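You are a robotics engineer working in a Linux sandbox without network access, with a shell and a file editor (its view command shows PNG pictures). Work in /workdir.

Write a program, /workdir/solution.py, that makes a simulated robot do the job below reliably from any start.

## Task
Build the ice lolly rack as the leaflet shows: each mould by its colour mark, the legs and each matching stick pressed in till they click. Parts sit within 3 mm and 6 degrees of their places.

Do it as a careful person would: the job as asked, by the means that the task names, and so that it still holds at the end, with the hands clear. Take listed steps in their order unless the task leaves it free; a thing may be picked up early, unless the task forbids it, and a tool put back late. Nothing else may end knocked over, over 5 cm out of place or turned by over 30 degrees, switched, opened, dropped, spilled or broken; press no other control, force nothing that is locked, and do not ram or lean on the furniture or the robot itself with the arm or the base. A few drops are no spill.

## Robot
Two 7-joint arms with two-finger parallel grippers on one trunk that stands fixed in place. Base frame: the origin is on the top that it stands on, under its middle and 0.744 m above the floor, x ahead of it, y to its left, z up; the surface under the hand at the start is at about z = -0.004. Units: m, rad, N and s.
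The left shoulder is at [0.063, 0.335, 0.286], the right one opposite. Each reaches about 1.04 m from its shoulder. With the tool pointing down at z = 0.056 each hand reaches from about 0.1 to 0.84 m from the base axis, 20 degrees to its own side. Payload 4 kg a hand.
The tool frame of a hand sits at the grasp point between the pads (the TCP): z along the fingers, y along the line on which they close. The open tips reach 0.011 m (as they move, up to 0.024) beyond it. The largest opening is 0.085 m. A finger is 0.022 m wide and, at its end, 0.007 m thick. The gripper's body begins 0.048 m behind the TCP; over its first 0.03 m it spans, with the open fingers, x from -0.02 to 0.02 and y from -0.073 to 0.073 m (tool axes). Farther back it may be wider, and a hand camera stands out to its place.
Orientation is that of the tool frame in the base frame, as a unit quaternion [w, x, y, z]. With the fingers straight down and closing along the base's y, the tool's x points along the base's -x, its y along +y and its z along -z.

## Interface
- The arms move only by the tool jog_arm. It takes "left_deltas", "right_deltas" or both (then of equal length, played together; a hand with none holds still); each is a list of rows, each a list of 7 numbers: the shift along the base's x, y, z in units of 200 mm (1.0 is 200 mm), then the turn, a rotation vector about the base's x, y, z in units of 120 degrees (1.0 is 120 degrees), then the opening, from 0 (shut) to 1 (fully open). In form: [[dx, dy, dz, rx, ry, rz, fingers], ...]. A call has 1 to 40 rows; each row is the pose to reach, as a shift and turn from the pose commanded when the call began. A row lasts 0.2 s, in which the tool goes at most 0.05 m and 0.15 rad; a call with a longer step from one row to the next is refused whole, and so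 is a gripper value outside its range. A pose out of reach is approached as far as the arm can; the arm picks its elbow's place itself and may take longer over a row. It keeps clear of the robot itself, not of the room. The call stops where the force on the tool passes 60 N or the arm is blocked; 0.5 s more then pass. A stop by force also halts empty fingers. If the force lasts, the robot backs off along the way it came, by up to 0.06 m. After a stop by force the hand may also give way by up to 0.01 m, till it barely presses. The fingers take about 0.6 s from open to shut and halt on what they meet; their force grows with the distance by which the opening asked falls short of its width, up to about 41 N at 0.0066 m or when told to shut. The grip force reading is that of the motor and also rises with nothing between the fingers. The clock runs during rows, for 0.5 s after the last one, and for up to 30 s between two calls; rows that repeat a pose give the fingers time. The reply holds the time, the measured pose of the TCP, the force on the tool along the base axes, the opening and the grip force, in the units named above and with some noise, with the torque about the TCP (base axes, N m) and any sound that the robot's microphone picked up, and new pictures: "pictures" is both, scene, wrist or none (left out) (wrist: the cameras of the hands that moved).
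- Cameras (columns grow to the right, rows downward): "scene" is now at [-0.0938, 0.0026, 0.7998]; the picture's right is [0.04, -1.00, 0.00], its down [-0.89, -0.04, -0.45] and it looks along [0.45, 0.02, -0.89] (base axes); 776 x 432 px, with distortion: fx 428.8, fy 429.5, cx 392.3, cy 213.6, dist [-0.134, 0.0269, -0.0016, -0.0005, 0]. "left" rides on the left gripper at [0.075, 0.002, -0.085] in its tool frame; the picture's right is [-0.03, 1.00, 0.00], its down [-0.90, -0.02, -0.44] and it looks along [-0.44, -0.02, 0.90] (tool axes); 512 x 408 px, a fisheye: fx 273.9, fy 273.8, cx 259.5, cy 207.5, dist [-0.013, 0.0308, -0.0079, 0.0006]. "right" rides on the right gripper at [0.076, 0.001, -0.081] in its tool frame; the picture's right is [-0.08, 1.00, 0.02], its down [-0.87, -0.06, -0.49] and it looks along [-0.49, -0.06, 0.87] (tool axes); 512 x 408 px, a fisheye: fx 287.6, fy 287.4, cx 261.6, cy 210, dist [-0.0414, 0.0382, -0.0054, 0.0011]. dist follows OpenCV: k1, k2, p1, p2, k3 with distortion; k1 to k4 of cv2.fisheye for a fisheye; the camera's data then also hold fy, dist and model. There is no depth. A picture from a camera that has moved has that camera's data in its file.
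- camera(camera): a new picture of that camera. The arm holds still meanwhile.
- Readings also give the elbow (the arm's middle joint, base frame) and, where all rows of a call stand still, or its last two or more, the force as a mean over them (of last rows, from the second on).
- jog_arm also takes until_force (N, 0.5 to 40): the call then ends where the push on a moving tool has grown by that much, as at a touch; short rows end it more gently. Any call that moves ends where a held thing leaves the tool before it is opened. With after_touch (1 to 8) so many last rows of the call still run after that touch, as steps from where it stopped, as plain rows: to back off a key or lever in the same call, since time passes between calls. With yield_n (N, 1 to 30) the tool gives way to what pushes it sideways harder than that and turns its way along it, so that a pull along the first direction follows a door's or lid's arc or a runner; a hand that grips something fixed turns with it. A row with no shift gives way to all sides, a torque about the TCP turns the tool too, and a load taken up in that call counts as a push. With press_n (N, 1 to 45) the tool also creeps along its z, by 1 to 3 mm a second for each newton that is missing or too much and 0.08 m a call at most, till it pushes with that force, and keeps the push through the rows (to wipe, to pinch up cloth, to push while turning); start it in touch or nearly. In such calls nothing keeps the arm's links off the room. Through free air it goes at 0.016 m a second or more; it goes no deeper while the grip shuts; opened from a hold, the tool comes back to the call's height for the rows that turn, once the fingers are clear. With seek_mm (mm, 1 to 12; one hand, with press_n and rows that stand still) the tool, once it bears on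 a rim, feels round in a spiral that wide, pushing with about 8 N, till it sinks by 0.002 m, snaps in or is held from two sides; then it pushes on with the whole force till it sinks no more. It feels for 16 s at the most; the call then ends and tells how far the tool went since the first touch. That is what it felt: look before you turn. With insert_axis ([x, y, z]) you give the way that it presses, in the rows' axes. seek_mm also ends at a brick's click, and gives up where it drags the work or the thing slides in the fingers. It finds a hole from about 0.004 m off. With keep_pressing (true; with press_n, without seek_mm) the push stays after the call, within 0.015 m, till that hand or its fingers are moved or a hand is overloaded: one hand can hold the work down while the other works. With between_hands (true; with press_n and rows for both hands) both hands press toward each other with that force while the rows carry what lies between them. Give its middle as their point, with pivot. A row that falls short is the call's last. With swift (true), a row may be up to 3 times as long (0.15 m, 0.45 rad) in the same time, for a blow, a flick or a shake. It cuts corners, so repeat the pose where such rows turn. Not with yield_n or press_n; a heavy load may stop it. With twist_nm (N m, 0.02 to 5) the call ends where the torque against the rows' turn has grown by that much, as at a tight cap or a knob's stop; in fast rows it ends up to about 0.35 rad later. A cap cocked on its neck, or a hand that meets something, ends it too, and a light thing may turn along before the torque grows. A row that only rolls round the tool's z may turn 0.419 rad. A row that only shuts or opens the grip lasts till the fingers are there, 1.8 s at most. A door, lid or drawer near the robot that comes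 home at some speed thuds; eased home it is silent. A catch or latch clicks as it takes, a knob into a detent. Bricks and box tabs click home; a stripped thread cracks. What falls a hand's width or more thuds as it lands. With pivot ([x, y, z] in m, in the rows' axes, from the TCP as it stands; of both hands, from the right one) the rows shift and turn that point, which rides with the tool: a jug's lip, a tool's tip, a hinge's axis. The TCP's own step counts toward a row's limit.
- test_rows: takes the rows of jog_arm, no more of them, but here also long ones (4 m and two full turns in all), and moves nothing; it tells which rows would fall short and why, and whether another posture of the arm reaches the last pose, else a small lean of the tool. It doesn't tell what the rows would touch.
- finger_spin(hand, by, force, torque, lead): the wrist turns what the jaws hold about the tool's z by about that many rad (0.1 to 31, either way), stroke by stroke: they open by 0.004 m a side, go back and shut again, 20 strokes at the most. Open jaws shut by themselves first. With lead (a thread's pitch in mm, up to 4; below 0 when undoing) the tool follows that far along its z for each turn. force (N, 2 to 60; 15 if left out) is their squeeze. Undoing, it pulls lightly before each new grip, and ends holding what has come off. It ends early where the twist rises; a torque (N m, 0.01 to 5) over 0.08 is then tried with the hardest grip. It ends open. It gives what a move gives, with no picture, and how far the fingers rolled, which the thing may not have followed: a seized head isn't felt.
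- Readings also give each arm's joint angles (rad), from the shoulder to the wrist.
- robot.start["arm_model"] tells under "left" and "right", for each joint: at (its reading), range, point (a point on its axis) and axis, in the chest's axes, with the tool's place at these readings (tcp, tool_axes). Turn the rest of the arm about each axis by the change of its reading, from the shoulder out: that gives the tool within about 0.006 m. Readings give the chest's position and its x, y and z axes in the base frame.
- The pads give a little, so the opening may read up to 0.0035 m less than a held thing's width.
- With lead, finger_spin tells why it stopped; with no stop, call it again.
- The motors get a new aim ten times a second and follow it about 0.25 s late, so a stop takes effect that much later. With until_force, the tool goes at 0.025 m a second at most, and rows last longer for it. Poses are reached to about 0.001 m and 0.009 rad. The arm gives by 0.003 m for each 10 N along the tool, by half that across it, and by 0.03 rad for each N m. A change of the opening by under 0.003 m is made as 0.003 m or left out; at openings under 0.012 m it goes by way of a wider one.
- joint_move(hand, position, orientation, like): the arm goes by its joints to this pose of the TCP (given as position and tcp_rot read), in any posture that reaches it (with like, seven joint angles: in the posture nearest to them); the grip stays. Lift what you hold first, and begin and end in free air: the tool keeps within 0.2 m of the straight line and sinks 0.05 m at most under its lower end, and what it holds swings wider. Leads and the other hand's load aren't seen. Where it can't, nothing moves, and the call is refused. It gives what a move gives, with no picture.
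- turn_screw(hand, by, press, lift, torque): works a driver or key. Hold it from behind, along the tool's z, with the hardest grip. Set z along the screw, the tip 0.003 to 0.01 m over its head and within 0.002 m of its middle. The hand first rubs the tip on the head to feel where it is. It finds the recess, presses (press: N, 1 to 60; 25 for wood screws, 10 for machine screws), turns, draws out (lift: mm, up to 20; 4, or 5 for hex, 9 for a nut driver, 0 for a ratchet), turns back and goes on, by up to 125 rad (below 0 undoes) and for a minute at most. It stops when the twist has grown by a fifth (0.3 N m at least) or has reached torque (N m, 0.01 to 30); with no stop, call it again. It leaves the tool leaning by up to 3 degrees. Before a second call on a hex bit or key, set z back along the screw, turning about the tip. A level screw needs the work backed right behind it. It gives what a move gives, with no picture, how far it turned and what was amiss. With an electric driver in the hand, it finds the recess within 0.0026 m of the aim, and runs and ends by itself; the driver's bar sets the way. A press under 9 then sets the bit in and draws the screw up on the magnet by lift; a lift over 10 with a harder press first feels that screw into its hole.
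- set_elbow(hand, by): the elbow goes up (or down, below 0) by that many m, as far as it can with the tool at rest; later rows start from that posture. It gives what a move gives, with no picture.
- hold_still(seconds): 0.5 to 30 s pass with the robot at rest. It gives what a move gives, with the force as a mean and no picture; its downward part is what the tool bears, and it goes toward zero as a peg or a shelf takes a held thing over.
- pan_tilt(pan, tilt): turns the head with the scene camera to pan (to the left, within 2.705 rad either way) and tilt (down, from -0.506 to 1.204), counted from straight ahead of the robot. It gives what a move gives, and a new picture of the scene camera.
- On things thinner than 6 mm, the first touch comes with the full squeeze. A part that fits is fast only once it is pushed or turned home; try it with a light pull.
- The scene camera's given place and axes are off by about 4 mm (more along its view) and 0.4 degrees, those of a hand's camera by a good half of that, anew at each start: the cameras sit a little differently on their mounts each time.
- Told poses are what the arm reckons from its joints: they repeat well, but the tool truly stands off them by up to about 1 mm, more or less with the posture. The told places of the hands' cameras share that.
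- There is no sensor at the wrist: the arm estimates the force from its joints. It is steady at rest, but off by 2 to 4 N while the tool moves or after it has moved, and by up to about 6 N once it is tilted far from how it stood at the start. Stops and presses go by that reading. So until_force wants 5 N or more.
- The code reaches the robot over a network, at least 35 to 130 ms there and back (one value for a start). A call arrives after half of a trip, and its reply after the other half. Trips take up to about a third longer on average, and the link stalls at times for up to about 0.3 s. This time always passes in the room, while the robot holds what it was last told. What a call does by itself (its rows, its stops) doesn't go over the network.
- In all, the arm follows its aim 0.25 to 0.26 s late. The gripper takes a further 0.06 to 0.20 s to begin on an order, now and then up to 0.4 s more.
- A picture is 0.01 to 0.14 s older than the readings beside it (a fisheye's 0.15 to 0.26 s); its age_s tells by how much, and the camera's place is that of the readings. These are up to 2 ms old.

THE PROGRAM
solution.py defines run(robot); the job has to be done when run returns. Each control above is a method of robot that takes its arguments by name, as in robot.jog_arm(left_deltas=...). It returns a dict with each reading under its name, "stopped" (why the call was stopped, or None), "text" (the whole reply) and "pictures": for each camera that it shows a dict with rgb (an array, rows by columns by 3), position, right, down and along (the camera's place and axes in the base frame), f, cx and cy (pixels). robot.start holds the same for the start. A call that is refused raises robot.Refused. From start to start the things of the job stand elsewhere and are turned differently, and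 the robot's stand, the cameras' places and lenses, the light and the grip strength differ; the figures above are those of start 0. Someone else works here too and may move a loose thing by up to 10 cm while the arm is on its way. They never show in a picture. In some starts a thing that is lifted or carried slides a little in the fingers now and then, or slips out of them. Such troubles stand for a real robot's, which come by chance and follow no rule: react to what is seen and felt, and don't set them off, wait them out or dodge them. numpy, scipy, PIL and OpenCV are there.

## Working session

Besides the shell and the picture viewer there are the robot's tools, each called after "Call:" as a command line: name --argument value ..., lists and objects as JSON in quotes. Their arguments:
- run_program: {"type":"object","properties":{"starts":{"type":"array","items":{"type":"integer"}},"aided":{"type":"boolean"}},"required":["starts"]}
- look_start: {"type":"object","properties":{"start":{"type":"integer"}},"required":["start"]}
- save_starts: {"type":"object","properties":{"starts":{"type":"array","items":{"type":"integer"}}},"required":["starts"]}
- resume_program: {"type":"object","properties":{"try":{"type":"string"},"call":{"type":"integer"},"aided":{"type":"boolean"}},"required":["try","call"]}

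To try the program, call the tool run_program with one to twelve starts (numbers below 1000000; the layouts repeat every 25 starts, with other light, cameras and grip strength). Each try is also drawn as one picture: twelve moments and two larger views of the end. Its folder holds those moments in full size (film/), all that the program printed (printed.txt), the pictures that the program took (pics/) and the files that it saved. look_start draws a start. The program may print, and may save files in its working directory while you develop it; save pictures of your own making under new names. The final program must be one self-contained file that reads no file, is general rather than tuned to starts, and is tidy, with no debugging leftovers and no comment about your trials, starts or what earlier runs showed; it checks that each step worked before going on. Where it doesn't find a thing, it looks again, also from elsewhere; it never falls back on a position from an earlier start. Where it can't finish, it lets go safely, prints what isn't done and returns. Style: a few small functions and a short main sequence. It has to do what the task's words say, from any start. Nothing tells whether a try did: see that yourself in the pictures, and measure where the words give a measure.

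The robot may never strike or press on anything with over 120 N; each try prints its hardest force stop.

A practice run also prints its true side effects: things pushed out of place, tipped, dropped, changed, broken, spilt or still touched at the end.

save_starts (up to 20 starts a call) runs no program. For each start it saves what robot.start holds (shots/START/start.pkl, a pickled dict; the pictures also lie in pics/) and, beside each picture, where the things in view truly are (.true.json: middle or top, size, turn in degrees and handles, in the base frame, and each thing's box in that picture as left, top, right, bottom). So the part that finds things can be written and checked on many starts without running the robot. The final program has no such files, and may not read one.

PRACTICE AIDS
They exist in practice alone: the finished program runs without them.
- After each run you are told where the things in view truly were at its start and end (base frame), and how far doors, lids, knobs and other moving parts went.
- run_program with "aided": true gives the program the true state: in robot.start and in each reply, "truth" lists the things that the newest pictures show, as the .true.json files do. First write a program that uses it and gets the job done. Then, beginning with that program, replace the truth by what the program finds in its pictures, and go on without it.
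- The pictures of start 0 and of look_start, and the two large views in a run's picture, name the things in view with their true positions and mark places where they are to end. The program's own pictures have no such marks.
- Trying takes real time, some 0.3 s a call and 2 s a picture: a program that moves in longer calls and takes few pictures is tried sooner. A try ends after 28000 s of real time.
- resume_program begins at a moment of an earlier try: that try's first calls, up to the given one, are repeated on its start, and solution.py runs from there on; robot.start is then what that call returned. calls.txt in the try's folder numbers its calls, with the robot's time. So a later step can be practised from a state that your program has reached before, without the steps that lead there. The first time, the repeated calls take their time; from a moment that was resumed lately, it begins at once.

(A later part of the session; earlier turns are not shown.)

Call:
run_program --starts '[114,217,219,220,224,206,208,222,201,207,215,200]' --aided true

```text
start 114: the program ran to its end; ended at 2295 s after 1116 calls; force stops 0; side effects: none; picture: runs/025_start114/film.png
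truly, at the start (base frame, m): rack plate middle [0.199, -0.077, 0.024], turned 93.0 degrees; red mould middle [0.428, -0.252, 0.052], turned 82.0 degrees; orange mould middle [0.31, -0.127, 0.052], turned -172.0 degrees; yellow mould middle [0.357, -0.18, 0.052], turned -98.0 degrees; green mould middle [0.437, -0.191, 0.052], turned 82.0 degrees; teal mould middle [0.419, -0.313, 0.052], turned -100.0 degrees; blue mould middle [0.349, -0.241, 0.052], turned -98.0 degrees; purple mould middle [0.34, -0.302, 0.052], turned 72.0 degrees; pink mould middle [0.453, -0.03, 0.047], turned -63.0 degrees; rack leg middle [0.332, 0.487, 0.052], turned 157.0 degrees; rack leg middle [0.318, 0.395, 0.052], turned 146.0 degrees; red stick middle [0.436, 0.461, 0.063], turned -94.0 degrees; orange stick middle [0.502, 0.101, 0.015], turned 87.0 degrees; yellow stick middle [0.558, 0.589, 0.018], turned 31.0 degrees; green stick middle [0.43, 0.4, 0.063], turned -89.0 degrees; teal stick middle [0.546, 0.382, 0.021], turned -10.0 degrees
truly, at the end (base frame, m): rack plate middle [0.317, 0.096, 0.106], turned -88.0 degrees; red mould middle [0.278, 0.174, 0.066], turned 92.0 degrees; orange mould middle [0.278, 0.122, 0.066], turned 92.0 degrees; yellow mould middle [0.281, 0.068, 0.066], turned -88.0 degrees; green mould middle [0.283, 0.014, 0.066], turned 93.0 degrees; teal mould middle [0.352, 0.177, 0.066], turned -87.0 degrees; blue mould middle [0.353, 0.123, 0.066], turned -88.0 degrees; purple mould middle [0.356, 0.07, 0.066], turned 92.0 degrees; pink mould middle [0.357, 0.017, 0.066], turned -87.0 degrees; rack leg middle [0.321, -0.022, 0.053], turned 92.0 degrees; rack leg middle [0.312, 0.213, 0.053], turned 92.0 degrees; red stick middle [0.279, 0.174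, 0.107], turned -88.0 degrees; orange stick middle [0.279, 0.123, 0.109], turned -87.0 degrees; yellow stick middle [0.281, 0.068, 0.108], turned 92.0 degrees; green stick middle [0.284, 0.014, 0.107], turned -87.0 degrees; teal stick middle [0.352, 0.177, 0.107], turned 92.0 degrees

start 217: the program ran to its end; ended at 1714 s after 864 calls; force stops 0; side effects: none; picture: runs/025_start217/film.png
truly, at the start (base frame, m): rack plate middle [0.181, -0.089, 0.024], turned 94.0 degrees; red mould middle [0.469, -0.225, 0.055], turned 87.0 degrees; orange mould middle [0.387, -0.282, 0.055], turned 74.0 degrees; yellow mould middle [0.521, -0.401, 0.05], turned -162.0 degrees; green mould middle [0.466, -0.286, 0.055], turned -93.0 degrees; teal mould middle [0.383, -0.409, 0.05], turned -74.0 degrees; blue mould middle [0.393, -0.16, 0.055], turned -93.0 degrees; purple mould middle [0.39, -0.221, 0.055], turned 87.0 degrees; pink mould middle [0.472, -0.164, 0.055], turned 85.0 degrees; rack leg middle [0.307, 0.406, 0.054], turned 85.0 degrees; rack leg middle [0.296, 0.339, 0.054], turned 84.0 degrees; red stick middle [0.409, 0.337, 0.065], turned 100.0 degrees; orange stick middle [0.49, 0.179, 0.03], turned 61.0 degrees; yellow stick middle [0.495, 0.388, 0.065], turned 78.0 degrees; green stick middle [0.488, 0.328, 0.065], turned -99.0 degrees; teal stick middle [0.416, 0.397, 0.065], turned 84.0 degrees
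truly, at the end (base frame, m): rack plate middle [0.345, 0.056, 0.108], turned -93.0 degrees; red mould middle [0.312, 0.138, 0.068], turned 87.0 degrees; orange mould middle [0.309, 0.085, 0.068], turned 88.0 degrees; yellow mould middle [0.306, 0.032, 0.068], turned -93.0 degrees; green mould middle [0.303, -0.023, 0.068], turned -93.0 degrees; teal mould middle [0.386, 0.134, 0.068], turned -93.0 degrees; blue mould middle [0.382, 0.081, 0.068], turned -93.0 degrees; purple mould middle [0.38, 0.028, 0.068], turned 87.0 degrees; pink mould middle [0.377, -0.025, 0.068], turned 87.0 degrees; rack leg middle [0.351, 0.172, 0.056], turned 87.0 degrees; rack leg middle [0.339, -0.06, 0.056], turned 87.0 degrees; red stick middle [0.312, 0.138, 0.109], turned 87.0 degrees; orange stick middle [0.309, 0.085, 0.11], turned 87.0 degrees; yellow stick middle [0.307, 0.032, 0.109], turned 87.0 degrees; green stick middle [0.303, -0.023, 0.109], turned -93.0 degrees; teal stick middle [0.387, 0.134, 0.11], turned 88.0 degrees

start 219: the program ran to its end; ended at 1874 s after 814 calls; force stops 0; side effects: none; picture: runs/025_start219/film.png
truly, at the start (base frame, m): rack plate middle [0.201, -0.083, 0.022], turned 58.0 degrees; red mould middle [0.402, -0.086, 0.051], turned 77.0 degrees; orange mould middle [0.397, -0.214, 0.051], turned 88.0 degrees; yellow mould middle [0.481, -0.217, 0.051], turned 78.0 degrees; green mould middle [0.478, -0.281, 0.051], turned 88.0 degrees; teal mould middle [0.395, -0.278, 0.051], turned 88.0 degrees; blue mould middle [0.483, -0.153, 0.051], turned -92.0 degrees; purple mould middle [0.4, -0.15, 0.051], turned 88.0 degrees; pink mould middle [0.503, 0.026, 0.045], turned 8.0 degrees; rack leg middle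 [0.305, 0.504, 0.05], turned 84.0 degrees; rack leg middle [0.303, 0.41, 0.05], turned 13.0 degrees; red stick middle [0.428, 0.472, 0.061], turned 102.0 degrees; orange stick middle [0.509, 0.405, 0.061], turned -92.0 degrees; yellow stick middle [0.578, 0.556, 0.012], turned 4.0 degrees; green stick middle [0.426, 0.408, 0.061], turned -111.0 degrees; teal stick middle [0.501, 0.297, 0.061], turned 93.0 degrees
truly, at the end (base frame, m): rack plate middle [0.362, 0.138, 0.107], turned -2.0 degrees; red mould middle [0.402, -0.086, 0.051], turned 77.0 degrees; orange mould middle [0.397, -0.214, 0.051], turned 88.0 degrees; yellow mould middle [0.481, -0.217, 0.051], turned 78.0 degrees; green mould middle [0.478, -0.281, 0.051], turned 88.0 degrees; teal mould middle [0.395, -0.278, 0.051], turned 88.0 degrees; blue mould middle [0.483, -0.153, 0.051], turned -92.0 degrees; purple mould middle [0.4, -0.15, 0.051], turned 88.0 degrees; pink mould middle [0.594, -0.195, 0.045], turned -81.0 degrees; rack leg middle [0.484, 0.132, 0.052], turned -2.0 degrees; rack leg middle [0.24, 0.141, 0.052], turned 178.0 degrees; red stick middle [0.428, 0.472, 0.061], turned 102.0 degrees; orange stick middle [0.509, 0.405, 0.061], turned -92.0 degrees; yellow stick middle [0.578, 0.556, 0.012], turned 4.0 degrees; green stick middle [0.426, 0.408, 0.061], turned -111.0 degrees; teal stick middle [0.223, 0.687, 0.012], turned 65.0 degrees

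start 220: the program ran to its end; ended at 2336 s after 1130 calls; force stops 0; side effects: none; picture: runs/025_start220/film.png
truly, at the start (base frame, m): rack plate middle [0.086, -0.549, 0.028], turned 90.0 degrees; red mould middle [0.404, -0.542, 0.047], turned -117.0 degrees; orange mould middle [0.264, -0.54, 0.052], turned -91.0 degrees; yellow mould middle [0.331, -0.723, 0.047], turned 56.0 degrees; green mould middle [0.324, -0.418, 0.047], turned 87.0 degrees; teal mould middle [0.262, -0.655, 0.052], turned 89.0 degrees; blue mould middle [0.337, -0.599, 0.052], turned 94.0 degrees; purple mould middle [0.263, -0.597, 0.052], turned -91.0 degrees; pink mould middle [0.34, -0.484, 0.052], turned 77.0 degrees; rack leg middle [0.19, 0.099, 0.051], turned 86.0 degrees; rack leg middle [0.196, -0.011, 0.051], turned -15.0 degrees; red stick middle [0.299, 0.0, 0.061], turned 97.0 degrees; orange stick middle [0.305, 0.056, 0.061], turned -88.0 degrees; yellow stick middle [0.45, 0.194, 0.017], turned -86.0 degrees; green stick middle [0.367, -0.065, 0.061], turned -96.0 degrees; teal stick middle [0.449, 0.008, 0.013], turned -2.0 degrees
truly, at the end (base frame, m): rack plate middle [0.239, -0.254, 0.102], turned -96.0 degrees; red mould middle [0.213, -0.175, 0.064], turned -96.0 degrees; orange mould middle [0.208, -0.226, 0.064], turned -96.0 degrees; yellow mould middle [0.201, -0.275, 0.064], turned 84.0 degrees; green mould middle [0.197, -0.325, 0.064], turned 83.0 degrees; teal mould middle [0.28, -0.183, 0.064], turned 84.0 degrees; blue mould middle [0.275, -0.233, 0.064], turned 83.0 degrees; purple mould middle [0.27, -0.283, 0.064], turned -97.0 degrees; pink mould middle [0.265, -0.332, 0.064], turned 84.0 degrees;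 rack leg middle [0.227, -0.362, 0.052], turned 84.0 degrees; rack leg middle [0.249, -0.144, 0.052], turned 84.0 degrees; red stick middle [0.213, -0.175, 0.103], turned 84.0 degrees; orange stick middle [0.208, -0.226, 0.104], turned -96.0 degrees; yellow stick middle [0.363, 0.269, 0.017], turned -12.0 degrees; green stick middle [0.367, -0.065, 0.061], turned -96.0 degrees; teal stick middle [0.281, -0.183, 0.103], turned 84.0 degrees

start 224: the program ran to its end; ended at 597 s after 272 calls; force stops 1, the hardest at 70 N; side effects: lo leg0 is still touched; picture: runs/025_start224/film.png
truly, at the start (base frame, m): rack plate middle [0.184, -0.536, 0.026], turned -138.0 degrees; red mould middle [0.542, -0.504, 0.048], turned 101.0 degrees; orange mould middle [0.392, -0.546, 0.053], turned 91.0 degrees; yellow mould middle [0.541, -0.685, 0.048], turned -87.0 degrees; green mould middle [0.39, -0.419, 0.053], turned 85.0 degrees; teal mould middle [0.445, -0.685, 0.048], turned -110.0 degrees; blue mould middle [0.474, -0.545, 0.053], turned 91.0 degrees; purple mould middle [0.391, -0.483, 0.053], turned -86.0 degrees; pink mould middle [0.473, -0.418, 0.053], turned 91.0 degrees; rack leg middle [0.266, 0.146, 0.053], turned 172.0 degrees; rack leg middle [0.266, 0.032, 0.053], turned 82.0 degrees; red stick middle [0.392, 0.058, 0.064], turned 89.0 degrees; orange stick middle [0.484, -0.099, 0.015], turned -144.0 degrees; yellow stick middle [0.478, 0.183, 0.064], turned -97.0 degrees; green stick middle [0.396, 0.185, 0.064], turned -80.0 degrees; teal stick middle [0.475, 0.056, 0.064], turned 79.0 degrees
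truly, at the end (base frame, m): rack plate middle [0.185, -0.535, 0.026], turned -138.0 degrees; red mould middle [0.543, -0.504, 0.048], turned 102.0 degrees; orange mould middle [0.393, -0.55, 0.053], turned 95.0 degrees; yellow mould middle [0.536, -0.689, 0.048], turned -87.0 degrees; green mould middle [0.391, -0.424, 0.053], turned 91.0 degrees; teal mould middle [0.445, -0.685, 0.048], turned -110.0 degrees; blue mould middle [0.475, -0.545, 0.053], turned 91.0 degrees; purple mould middle [0.392, -0.487, 0.053], turned -89.0 degrees; pink mould middle [0.476, -0.419, 0.053], turned 91.0 degrees; rack leg middle [0.582, -0.582, 0.252], turned 113.0 degrees; rack leg middle [0.236, -0.024, 0.008], turned 88.0 degrees; red stick middle [0.392, 0.058, 0.064], turned 89.0 degrees; orange stick middle [0.484, -0.099, 0.015], turned -144.0 degrees; yellow stick middle [0.478, 0.183, 0.064], turned -97.0 degrees; green stick middle [0.396, 0.185, 0.064], turned -80.0 degrees; teal stick middle [0.475, 0.056, 0.064], turned 79.0 degrees

start 206: the program ran to its end; ended at 1857 s after 912 calls; force stops 0; side effects: none; picture: runs/025_start206/film.png
truly, at the start (base frame, m): rack plate middle [0.203, -0.152, 0.022], turned 5.0 degrees; red mould middle [0.472, -0.206, 0.051], turned 95.0 degrees; orange mould middle [0.395, -0.276, 0.051], turned 95.0 degrees; yellow mould middle [0.39, -0.213, 0.051], turned 89.0 degrees; green mould middle [0.385, -0.149, 0.051], turned 95.0 degrees; teal mould middle [0.4, -0.34, 0.051], turned -97.0 degrees; blue mould middle [0.477, -0.27, 0.051], turned -77.0 degrees; purple mould middle [0.482, -0.333, 0.051], turned -85.0 degrees; pink mould middle [0.476, -0.059, 0.046], turned 59.0 degrees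; rack leg middle [0.235, 0.444, 0.051], turned 88.0 degrees; rack leg middle [0.24, 0.367, 0.051], turned -8.0 degrees; red stick middle [0.351, 0.366, 0.062], turned -92.0 degrees; orange stick middle [0.408, 0.201, 0.009], turned -119.0 degrees; yellow stick middle [0.43, 0.732, 0.013], turned 86.0 degrees; green stick middle [0.329, 0.54, 0.063], turned 48.0 degrees; teal stick middle [0.434, 0.364, 0.062], turned -107.0 degrees
truly, at the end (base frame, m): rack plate middle [0.337, 0.065, 0.107], turned -177.0 degrees; red mould middle [0.419, 0.107, 0.065], turned -176.0 degrees; orange mould middle [0.363, 0.105, 0.065], turned -177.0 degrees; yellow mould middle [0.307, 0.102, 0.065], turned -177.0 degrees; green mould middle [0.252, 0.098, 0.065], turned -177.0 degrees; teal mould middle [0.421, 0.031, 0.065], turned 3.0 degrees; blue mould middle [0.367, 0.029, 0.065], turned 3.0 degrees; purple mould middle [0.311, 0.026, 0.065], turned 3.0 degrees; pink mould middle [0.256, 0.022, 0.065], turned -177.0 degrees; rack leg middle [0.459, 0.072, 0.052], turned 3.0 degrees; rack leg middle [0.217, 0.059, 0.052], turned -177.0 degrees; red stick middle [0.419, 0.107, 0.109], turned -176.0 degrees; orange stick middle [0.363, 0.105, 0.108], turned -177.0 degrees; yellow stick middle [0.306, 0.102, 0.109], turned 4.0 degrees; green stick middle [0.253, 0.098, 0.108], turned 3.0 degrees; teal stick middle [0.421, 0.031, 0.109], turned -177.0 degrees

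start 208: the program ran to its end; ended at 1760 s after 845 calls; force stops 0; side effects: none; picture: runs/025_start208/film.png
truly, at the start (base frame, m): rack plate middle [0.185, -0.135, 0.027], turned 6.0 degrees; red mould middle [0.48, -0.158, 0.054], turned -91.0 degrees; orange mould middle [0.398, -0.159, 0.054], turned -97.0 degrees; yellow mould middle [0.482, -0.283, 0.054], turned 91.0 degrees; green mould middle [0.397, -0.097, 0.054], turned -89.0 degrees; teal mould middle [0.401, -0.285, 0.054], turned 91.0 degrees; blue mould middle [0.547, -0.177, 0.049], turned -87.0 degrees; purple mould middle [0.399, -0.222, 0.054], turned 86.0 degrees; pink mould middle [0.483, 0.021, 0.049], turned 123.0 degrees; rack leg middle [0.261, 0.468, 0.054], turned -2.0 degrees; rack leg middle [0.263, 0.364, 0.054], turned -130.0 degrees; red stick middle [0.372, 0.449, 0.065], turned 111.0 degrees; orange stick middle [0.426, 0.284, 0.065], turned 111.0 degrees; yellow stick middle [0.415, 0.596, 0.016], turned 158.0 degrees; green stick middle [0.375, 0.386, 0.065], turned -70.0 degrees; teal stick middle [0.512, 0.402, 0.016], turned -3.0 degrees
truly, at the end (base frame, m): rack plate middle [0.347, 0.097, 0.109], turned -88.0 degrees; red mould middle [0.306, 0.177, 0.068], turned -88.0 degrees; orange mould middle [0.307, 0.123, 0.068], turned -88.0 degrees; yellow mould middle [0.31, 0.068, 0.068], turned 92.0 degrees; green mould middle [0.312, 0.013, 0.068], turned -88.0 degrees; teal mould middle [0.383, 0.179, 0.068], turned 92.0 degrees; blue mould middle [0.383, 0.125, 0.068], turned -88.0 degrees; purple mould middle [0.386, 0.07, 0.068], turned 91.0 degrees; pink mould middle [0.387, 0.016, 0.068], turned 91.0 degrees; rack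 leg middle [0.343, 0.218, 0.055], turned -88.0 degrees; rack leg middle [0.349, -0.022, 0.055], turned -89.0 degrees; red stick middle [0.307, 0.177, 0.11], turned 91.0 degrees; orange stick middle [0.308, 0.123, 0.112], turned 92.0 degrees; yellow stick middle [0.31, 0.068, 0.11], turned 91.0 degrees; green stick middle [0.313, 0.013, 0.11], turned -88.0 degrees; teal stick middle [0.383, 0.18, 0.11], turned 91.0 degrees

start 222: the program ran to its end; ended at 1577 s after 796 calls; force stops 0; side effects: lo pink stick is still touched; picture: runs/025_start222/film.png
truly, at the start (base frame, m): rack plate middle [0.139, -0.161, 0.028], turned -10.0 degrees; red mould middle [0.499, -0.158, 0.049], turned -173.0 degrees; orange mould middle [0.345, -0.107, 0.054], turned 100.0 degrees; yellow mould middle [0.504, -0.315, 0.049], turned -2.0 degrees; green mould middle [0.347, -0.17, 0.054], turned 102.0 degrees; teal mould middle [0.349, -0.233, 0.054], turned -97.0 degrees; blue mould middle [0.431, -0.231, 0.054], turned 92.0 degrees; purple mould middle [0.35, -0.296, 0.054], turned 92.0 degrees; pink mould middle [0.436, -0.033, 0.049], turned -82.0 degrees; rack leg middle [0.204, 0.467, 0.054], turned -166.0 degrees; rack leg middle [0.219, 0.377, 0.054], turned 92.0 degrees; red stick middle [0.419, 0.393, 0.065], turned -102.0 degrees; orange stick middle [0.334, 0.454, 0.065], turned -79.0 degrees; yellow stick middle [0.369, 0.601, 0.016], turned 169.0 degrees; green stick middle [0.336, 0.391, 0.065], turned -88.0 degrees; teal stick middle [0.421, 0.33, 0.065], turned -79.0 degrees
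truly, at the end (base frame, m): rack plate middle [0.292, 0.117, 0.11], turned -88.0 degrees; red mould middle [0.251, 0.199, 0.068], turned 92.0 degrees; orange mould middle [0.253, 0.144, 0.068], turned 92.0 degrees; yellow mould middle [0.254, 0.089, 0.068], turned -89.0 degrees; green mould middle [0.257, 0.034, 0.068], turned 92.0 degrees; teal mould middle [0.328, 0.201, 0.068], turned -88.0 degrees; blue mould middle [0.33, 0.146, 0.068], turned 92.0 degrees; purple mould middle [0.332, 0.091, 0.068], turned 91.0 degrees; pink mould middle [0.489, 0.663, 0.049], turned -41.0 degrees; rack leg middle [0.295, -0.004, 0.055], turned 92.0 degrees; rack leg middle [0.288, 0.237, 0.055], turned 92.0 degrees; red stick middle [0.419, 0.393, 0.065], turned -102.0 degrees; orange stick middle [0.334, 0.454, 0.065], turned -79.0 degrees; yellow stick middle [0.369, 0.601, 0.016], turned 169.0 degrees; green stick middle [0.336, 0.391, 0.065], turned -88.0 degrees; teal stick middle [0.328, 0.201, 0.111], turned -88.0 degrees

start 201: the program ran to its end; ended at 1746 s after 861 calls; force stops 0; side effects: none; picture: runs/025_start201/film.png
truly, at the start (base frame, m): rack plate middle [0.174, -0.115, 0.021], turned -103.0 degrees; red mould middle [0.384, -0.215, 0.05], turned -97.0 degrees; orange mould middle [0.456, -0.103, 0.05], turned -90.0 degrees; yellow mould middle [0.444, -0.347, 0.045], turned -114.0 degrees; green mould middle [0.456, -0.159, 0.05], turned 103.0 degrees; teal mould middle [0.354, -0.345, 0.045], turned -129.0 degrees; blue mould middle [0.383, -0.103, 0.05], turned 89.0 degrees; purple mould middle [0.456, -0.215, 0.05], turned -90.0 degrees; pink mould middle [0.383, -0.159, 0.05], turned 90.0 degrees; rack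 leg middle [0.256, 0.489, 0.049], turned 88.0 degrees; rack leg middle [0.257, 0.416, 0.049], turned -176.0 degrees; red stick middle [0.432, 0.339, 0.059], turned 92.0 degrees; orange stick middle [0.363, 0.399, 0.059], turned -88.0 degrees; yellow stick middle [0.403, 0.584, 0.016], turned -175.0 degrees; green stick middle [0.366, 0.455, 0.059], turned 106.0 degrees; teal stick middle [0.435, 0.395, 0.059], turned -90.0 degrees
truly, at the end (base frame, m): rack plate middle [0.355, 0.109, 0.099], turned -59.0 degrees; red mould middle [0.289, 0.154, 0.062], turned -59.0 degrees; orange mould middle [0.314, 0.113, 0.062], turned -59.0 degrees; yellow mould middle [0.339, 0.071, 0.062], turned -59.0 degrees; green mould middle [0.365, 0.029, 0.062], turned 121.0 degrees; teal mould middle [0.347, 0.189, 0.062], turned -59.0 degrees; blue mould middle [0.372, 0.148, 0.062], turned 121.0 degrees; purple mould middle [0.396, 0.106, 0.062], turned -59.0 degrees; pink mould middle [0.421, 0.064, 0.062], turned 121.0 degrees; rack leg middle [0.409, 0.018, 0.05], turned 121.0 degrees; rack leg middle [0.3, 0.201, 0.05], turned 121.0 degrees; red stick middle [0.29, 0.155, 0.1], turned 122.0 degrees; orange stick middle [0.315, 0.113, 0.1], turned -59.0 degrees; yellow stick middle [0.34, 0.072, 0.099], turned 121.0 degrees; green stick middle [0.365, 0.029, 0.1], turned 121.0 degrees; teal stick middle [0.347, 0.189, 0.1], turned -59.0 degrees

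start 207: the program ran to its end; ended at 1757 s after 854 calls; force stops 0; side effects: none; picture: runs/025_start207/film.png
truly, at the start (base frame, m): rack plate middle [0.231, -0.16, 0.025], turned 45.0 degrees; red mould middle [0.603, -0.174, 0.045], turned 108.0 degrees; orange mould middle [0.496, -0.093, 0.05], turned -85.0 degrees; yellow mould middle [0.575, -0.228, 0.045], turned -82.0 degrees; green mould middle [0.428, -0.154, 0.05], turned 95.0 degrees; teal mould middle [0.395, -0.344, 0.045], turned -76.0 degrees; blue mould middle [0.424, -0.099, 0.05], turned -87.0 degrees; purple mould middle [0.504, -0.204, 0.05], turned -85.0 degrees; pink mould middle [0.433, -0.209, 0.05], turned -85.0 degrees; rack leg middle [0.27, 0.455, 0.049], turned 137.0 degrees; rack leg middle [0.271, 0.399, 0.049], turned 108.0 degrees; red stick middle [0.378, 0.399, 0.059], turned -99.0 degrees; orange stick middle [0.484, 0.27, 0.016], turned -41.0 degrees; yellow stick middle [0.514, 0.545, 0.016], turned -98.0 degrees; green stick middle [0.373, 0.453, 0.059], turned 95.0 degrees; teal stick middle [0.369, 0.508, 0.059], turned 76.0 degrees
truly, at the end (base frame, m): rack plate middle [0.353, 0.119, 0.098], turned -85.0 degrees; red mould middle [0.315, 0.188, 0.062], turned 95.0 degrees; orange mould middle [0.319, 0.14, 0.062], turned -86.0 degrees; yellow mould middle [0.322, 0.093, 0.062], turned -86.0 degrees; green mould middle [0.326, 0.044, 0.062], turned 95.0 degrees; teal mould middle [0.381, 0.193, 0.062], turned -86.0 degrees; blue mould middle [0.385, 0.145, 0.062], turned -86.0 degrees; purple mould middle [0.388, 0.097, 0.062], turned -86.0 degrees; pink mould middle [0.392, 0.049, 0.062], turned -85.0 degrees; rack leg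 middle [0.361, 0.013, 0.051], turned 95.0 degrees; rack leg middle [0.344, 0.223, 0.051], turned 95.0 degrees; red stick middle [0.315, 0.188, 0.099], turned -85.0 degrees; orange stick middle [0.319, 0.14, 0.099], turned 94.0 degrees; yellow stick middle [0.323, 0.093, 0.099], turned 94.0 degrees; green stick middle [0.326, 0.044, 0.099], turned 95.0 degrees; teal stick middle [0.381, 0.194, 0.099], turned 95.0 degrees

start 215: the program ran to its end; ended at 1921 s after 944 calls; force stops 0; side effects: none; picture: runs/025_start215/film.png
truly, at the start (base frame, m): rack plate middle [0.227, -0.137, 0.024], turned -155.0 degrees; red mould middle [0.556, -0.222, 0.046], turned 67.0 degrees; orange mould middle [0.421, -0.289, 0.051], turned 94.0 degrees; yellow mould middle [0.552, -0.357, 0.046], turned 168.0 degrees; green mould middle [0.413, -0.176, 0.051], turned -73.0 degrees; teal mould middle [0.494, -0.284, 0.051], turned -87.0 degrees; blue mould middle [0.349, -0.357, 0.051], turned 10.0 degrees; purple mould middle [0.417, -0.232, 0.051], turned 98.0 degrees; pink mould middle [0.487, -0.105, 0.046], turned 156.0 degrees; rack leg middle [0.255, 0.365, 0.05], turned 179.0 degrees; rack leg middle [0.271, 0.303, 0.05], turned 94.0 degrees; red stick middle [0.444, 0.381, 0.06], turned 94.0 degrees; orange stick middle [0.455, 0.176, 0.017], turned -141.0 degrees; yellow stick middle [0.495, 0.443, 0.017], turned -1.0 degrees; green stick middle [0.375, 0.32, 0.06], turned -105.0 degrees; teal stick middle [0.448, 0.324, 0.06], turned -74.0 degrees
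truly, at the end (base frame, m): rack plate middle [0.345, 0.042, 0.1], turned -87.0 degrees; red mould middle [0.306, 0.114, 0.063], turned 93.0 degrees; orange mould middle [0.309, 0.065, 0.063], turned 93.0 degrees; yellow mould middle [0.313, 0.016, 0.063], turned 94.0 degrees; green mould middle [0.316, -0.033, 0.063], turned -87.0 degrees; teal mould middle [0.375, 0.117, 0.063], turned -87.0 degrees; blue mould middle [0.377, 0.068, 0.063], turned 93.0 degrees; purple mould middle [0.381, 0.02, 0.063], turned 93.0 degrees; pink mould middle [0.383, -0.029, 0.063], turned 93.0 degrees; rack leg middle [0.35, -0.066, 0.051], turned 93.0 degrees; rack leg middle [0.338, 0.149, 0.051], turned 93.0 degrees; red stick middle [0.306, 0.114, 0.102], turned 94.0 degrees; orange stick middle [0.309, 0.065, 0.101], turned 92.0 degrees; yellow stick middle [0.313, 0.016, 0.101], turned 94.0 degrees; green stick middle [0.316, -0.033, 0.101], turned -86.0 degrees; teal stick middle [0.376, 0.117, 0.102], turned -87.0 degrees

start 200: the program ran to its end; ended at 1985 s after 965 calls; force stops 0; side effects: none; picture: runs/025_start200/film.png
truly, at the start (base frame, m): rack plate middle [0.238, -0.272, 0.025], turned -77.0 degrees; red mould middle [0.574, -0.317, 0.05], turned -77.0 degrees; orange mould middle [0.43, -0.391, 0.055], turned -86.0 degrees; yellow mould middle [0.533, -0.517, 0.05], turned -34.0 degrees; green mould middle [0.423, -0.328, 0.055], turned 97.0 degrees; teal mould middle [0.463, -0.529, 0.05], turned -60.0 degrees; blue mould middle [0.587, -0.429, 0.05], turned -173.0 degrees; purple mould middle [0.415, -0.264, 0.055], turned 97.0 degrees; pink mould middle [0.498, -0.254, 0.055], turned 85.0 degrees; rack leg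 middle [0.25, 0.257, 0.054], turned 26.0 degrees; rack leg middle [0.244, 0.188, 0.054], turned 96.0 degrees; red stick middle [0.365, 0.201, 0.066], turned -66.0 degrees; orange stick middle [0.467, 0.065, 0.011], turned -29.0 degrees; yellow stick middle [0.458, 0.343, 0.022], turned -168.0 degrees; green stick middle [0.448, 0.211, 0.066], turned -78.0 degrees; teal stick middle [0.358, 0.264, 0.066], turned 97.0 degrees
truly, at the end (base frame, m): rack plate middle [0.345, -0.077, 0.111], turned -83.0 degrees; red mould middle [0.295, 0.0, 0.069], turned -83.0 degrees; orange mould middle [0.303, -0.055, 0.069], turned -83.0 degrees; yellow mould middle [0.31, -0.11, 0.069], turned -83.0 degrees; green mould middle [0.318, -0.166, 0.069], turned 97.0 degrees; teal mould middle [0.372, 0.011, 0.069], turned -83.0 degrees; blue mould middle [0.381, -0.044, 0.069], turned -83.0 degrees; purple mould middle [0.387, -0.1, 0.069], turned 97.0 degrees; pink mould middle [0.394, -0.156, 0.069], turned 98.0 degrees; rack leg middle [0.33, 0.045, 0.056], turned 97.0 degrees; rack leg middle [0.36, -0.198, 0.056], turned 98.0 degrees; red stick middle [0.296, 0.0, 0.112], turned -83.0 degrees; orange stick middle [0.303, -0.055, 0.112], turned 97.0 degrees; yellow stick middle [0.31, -0.11, 0.112], turned 98.0 degrees; green stick middle [0.318, -0.166, 0.112], turned -83.0 degrees; teal stick middle [0.373, 0.011, 0.112], turned 97.0 degrees
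```

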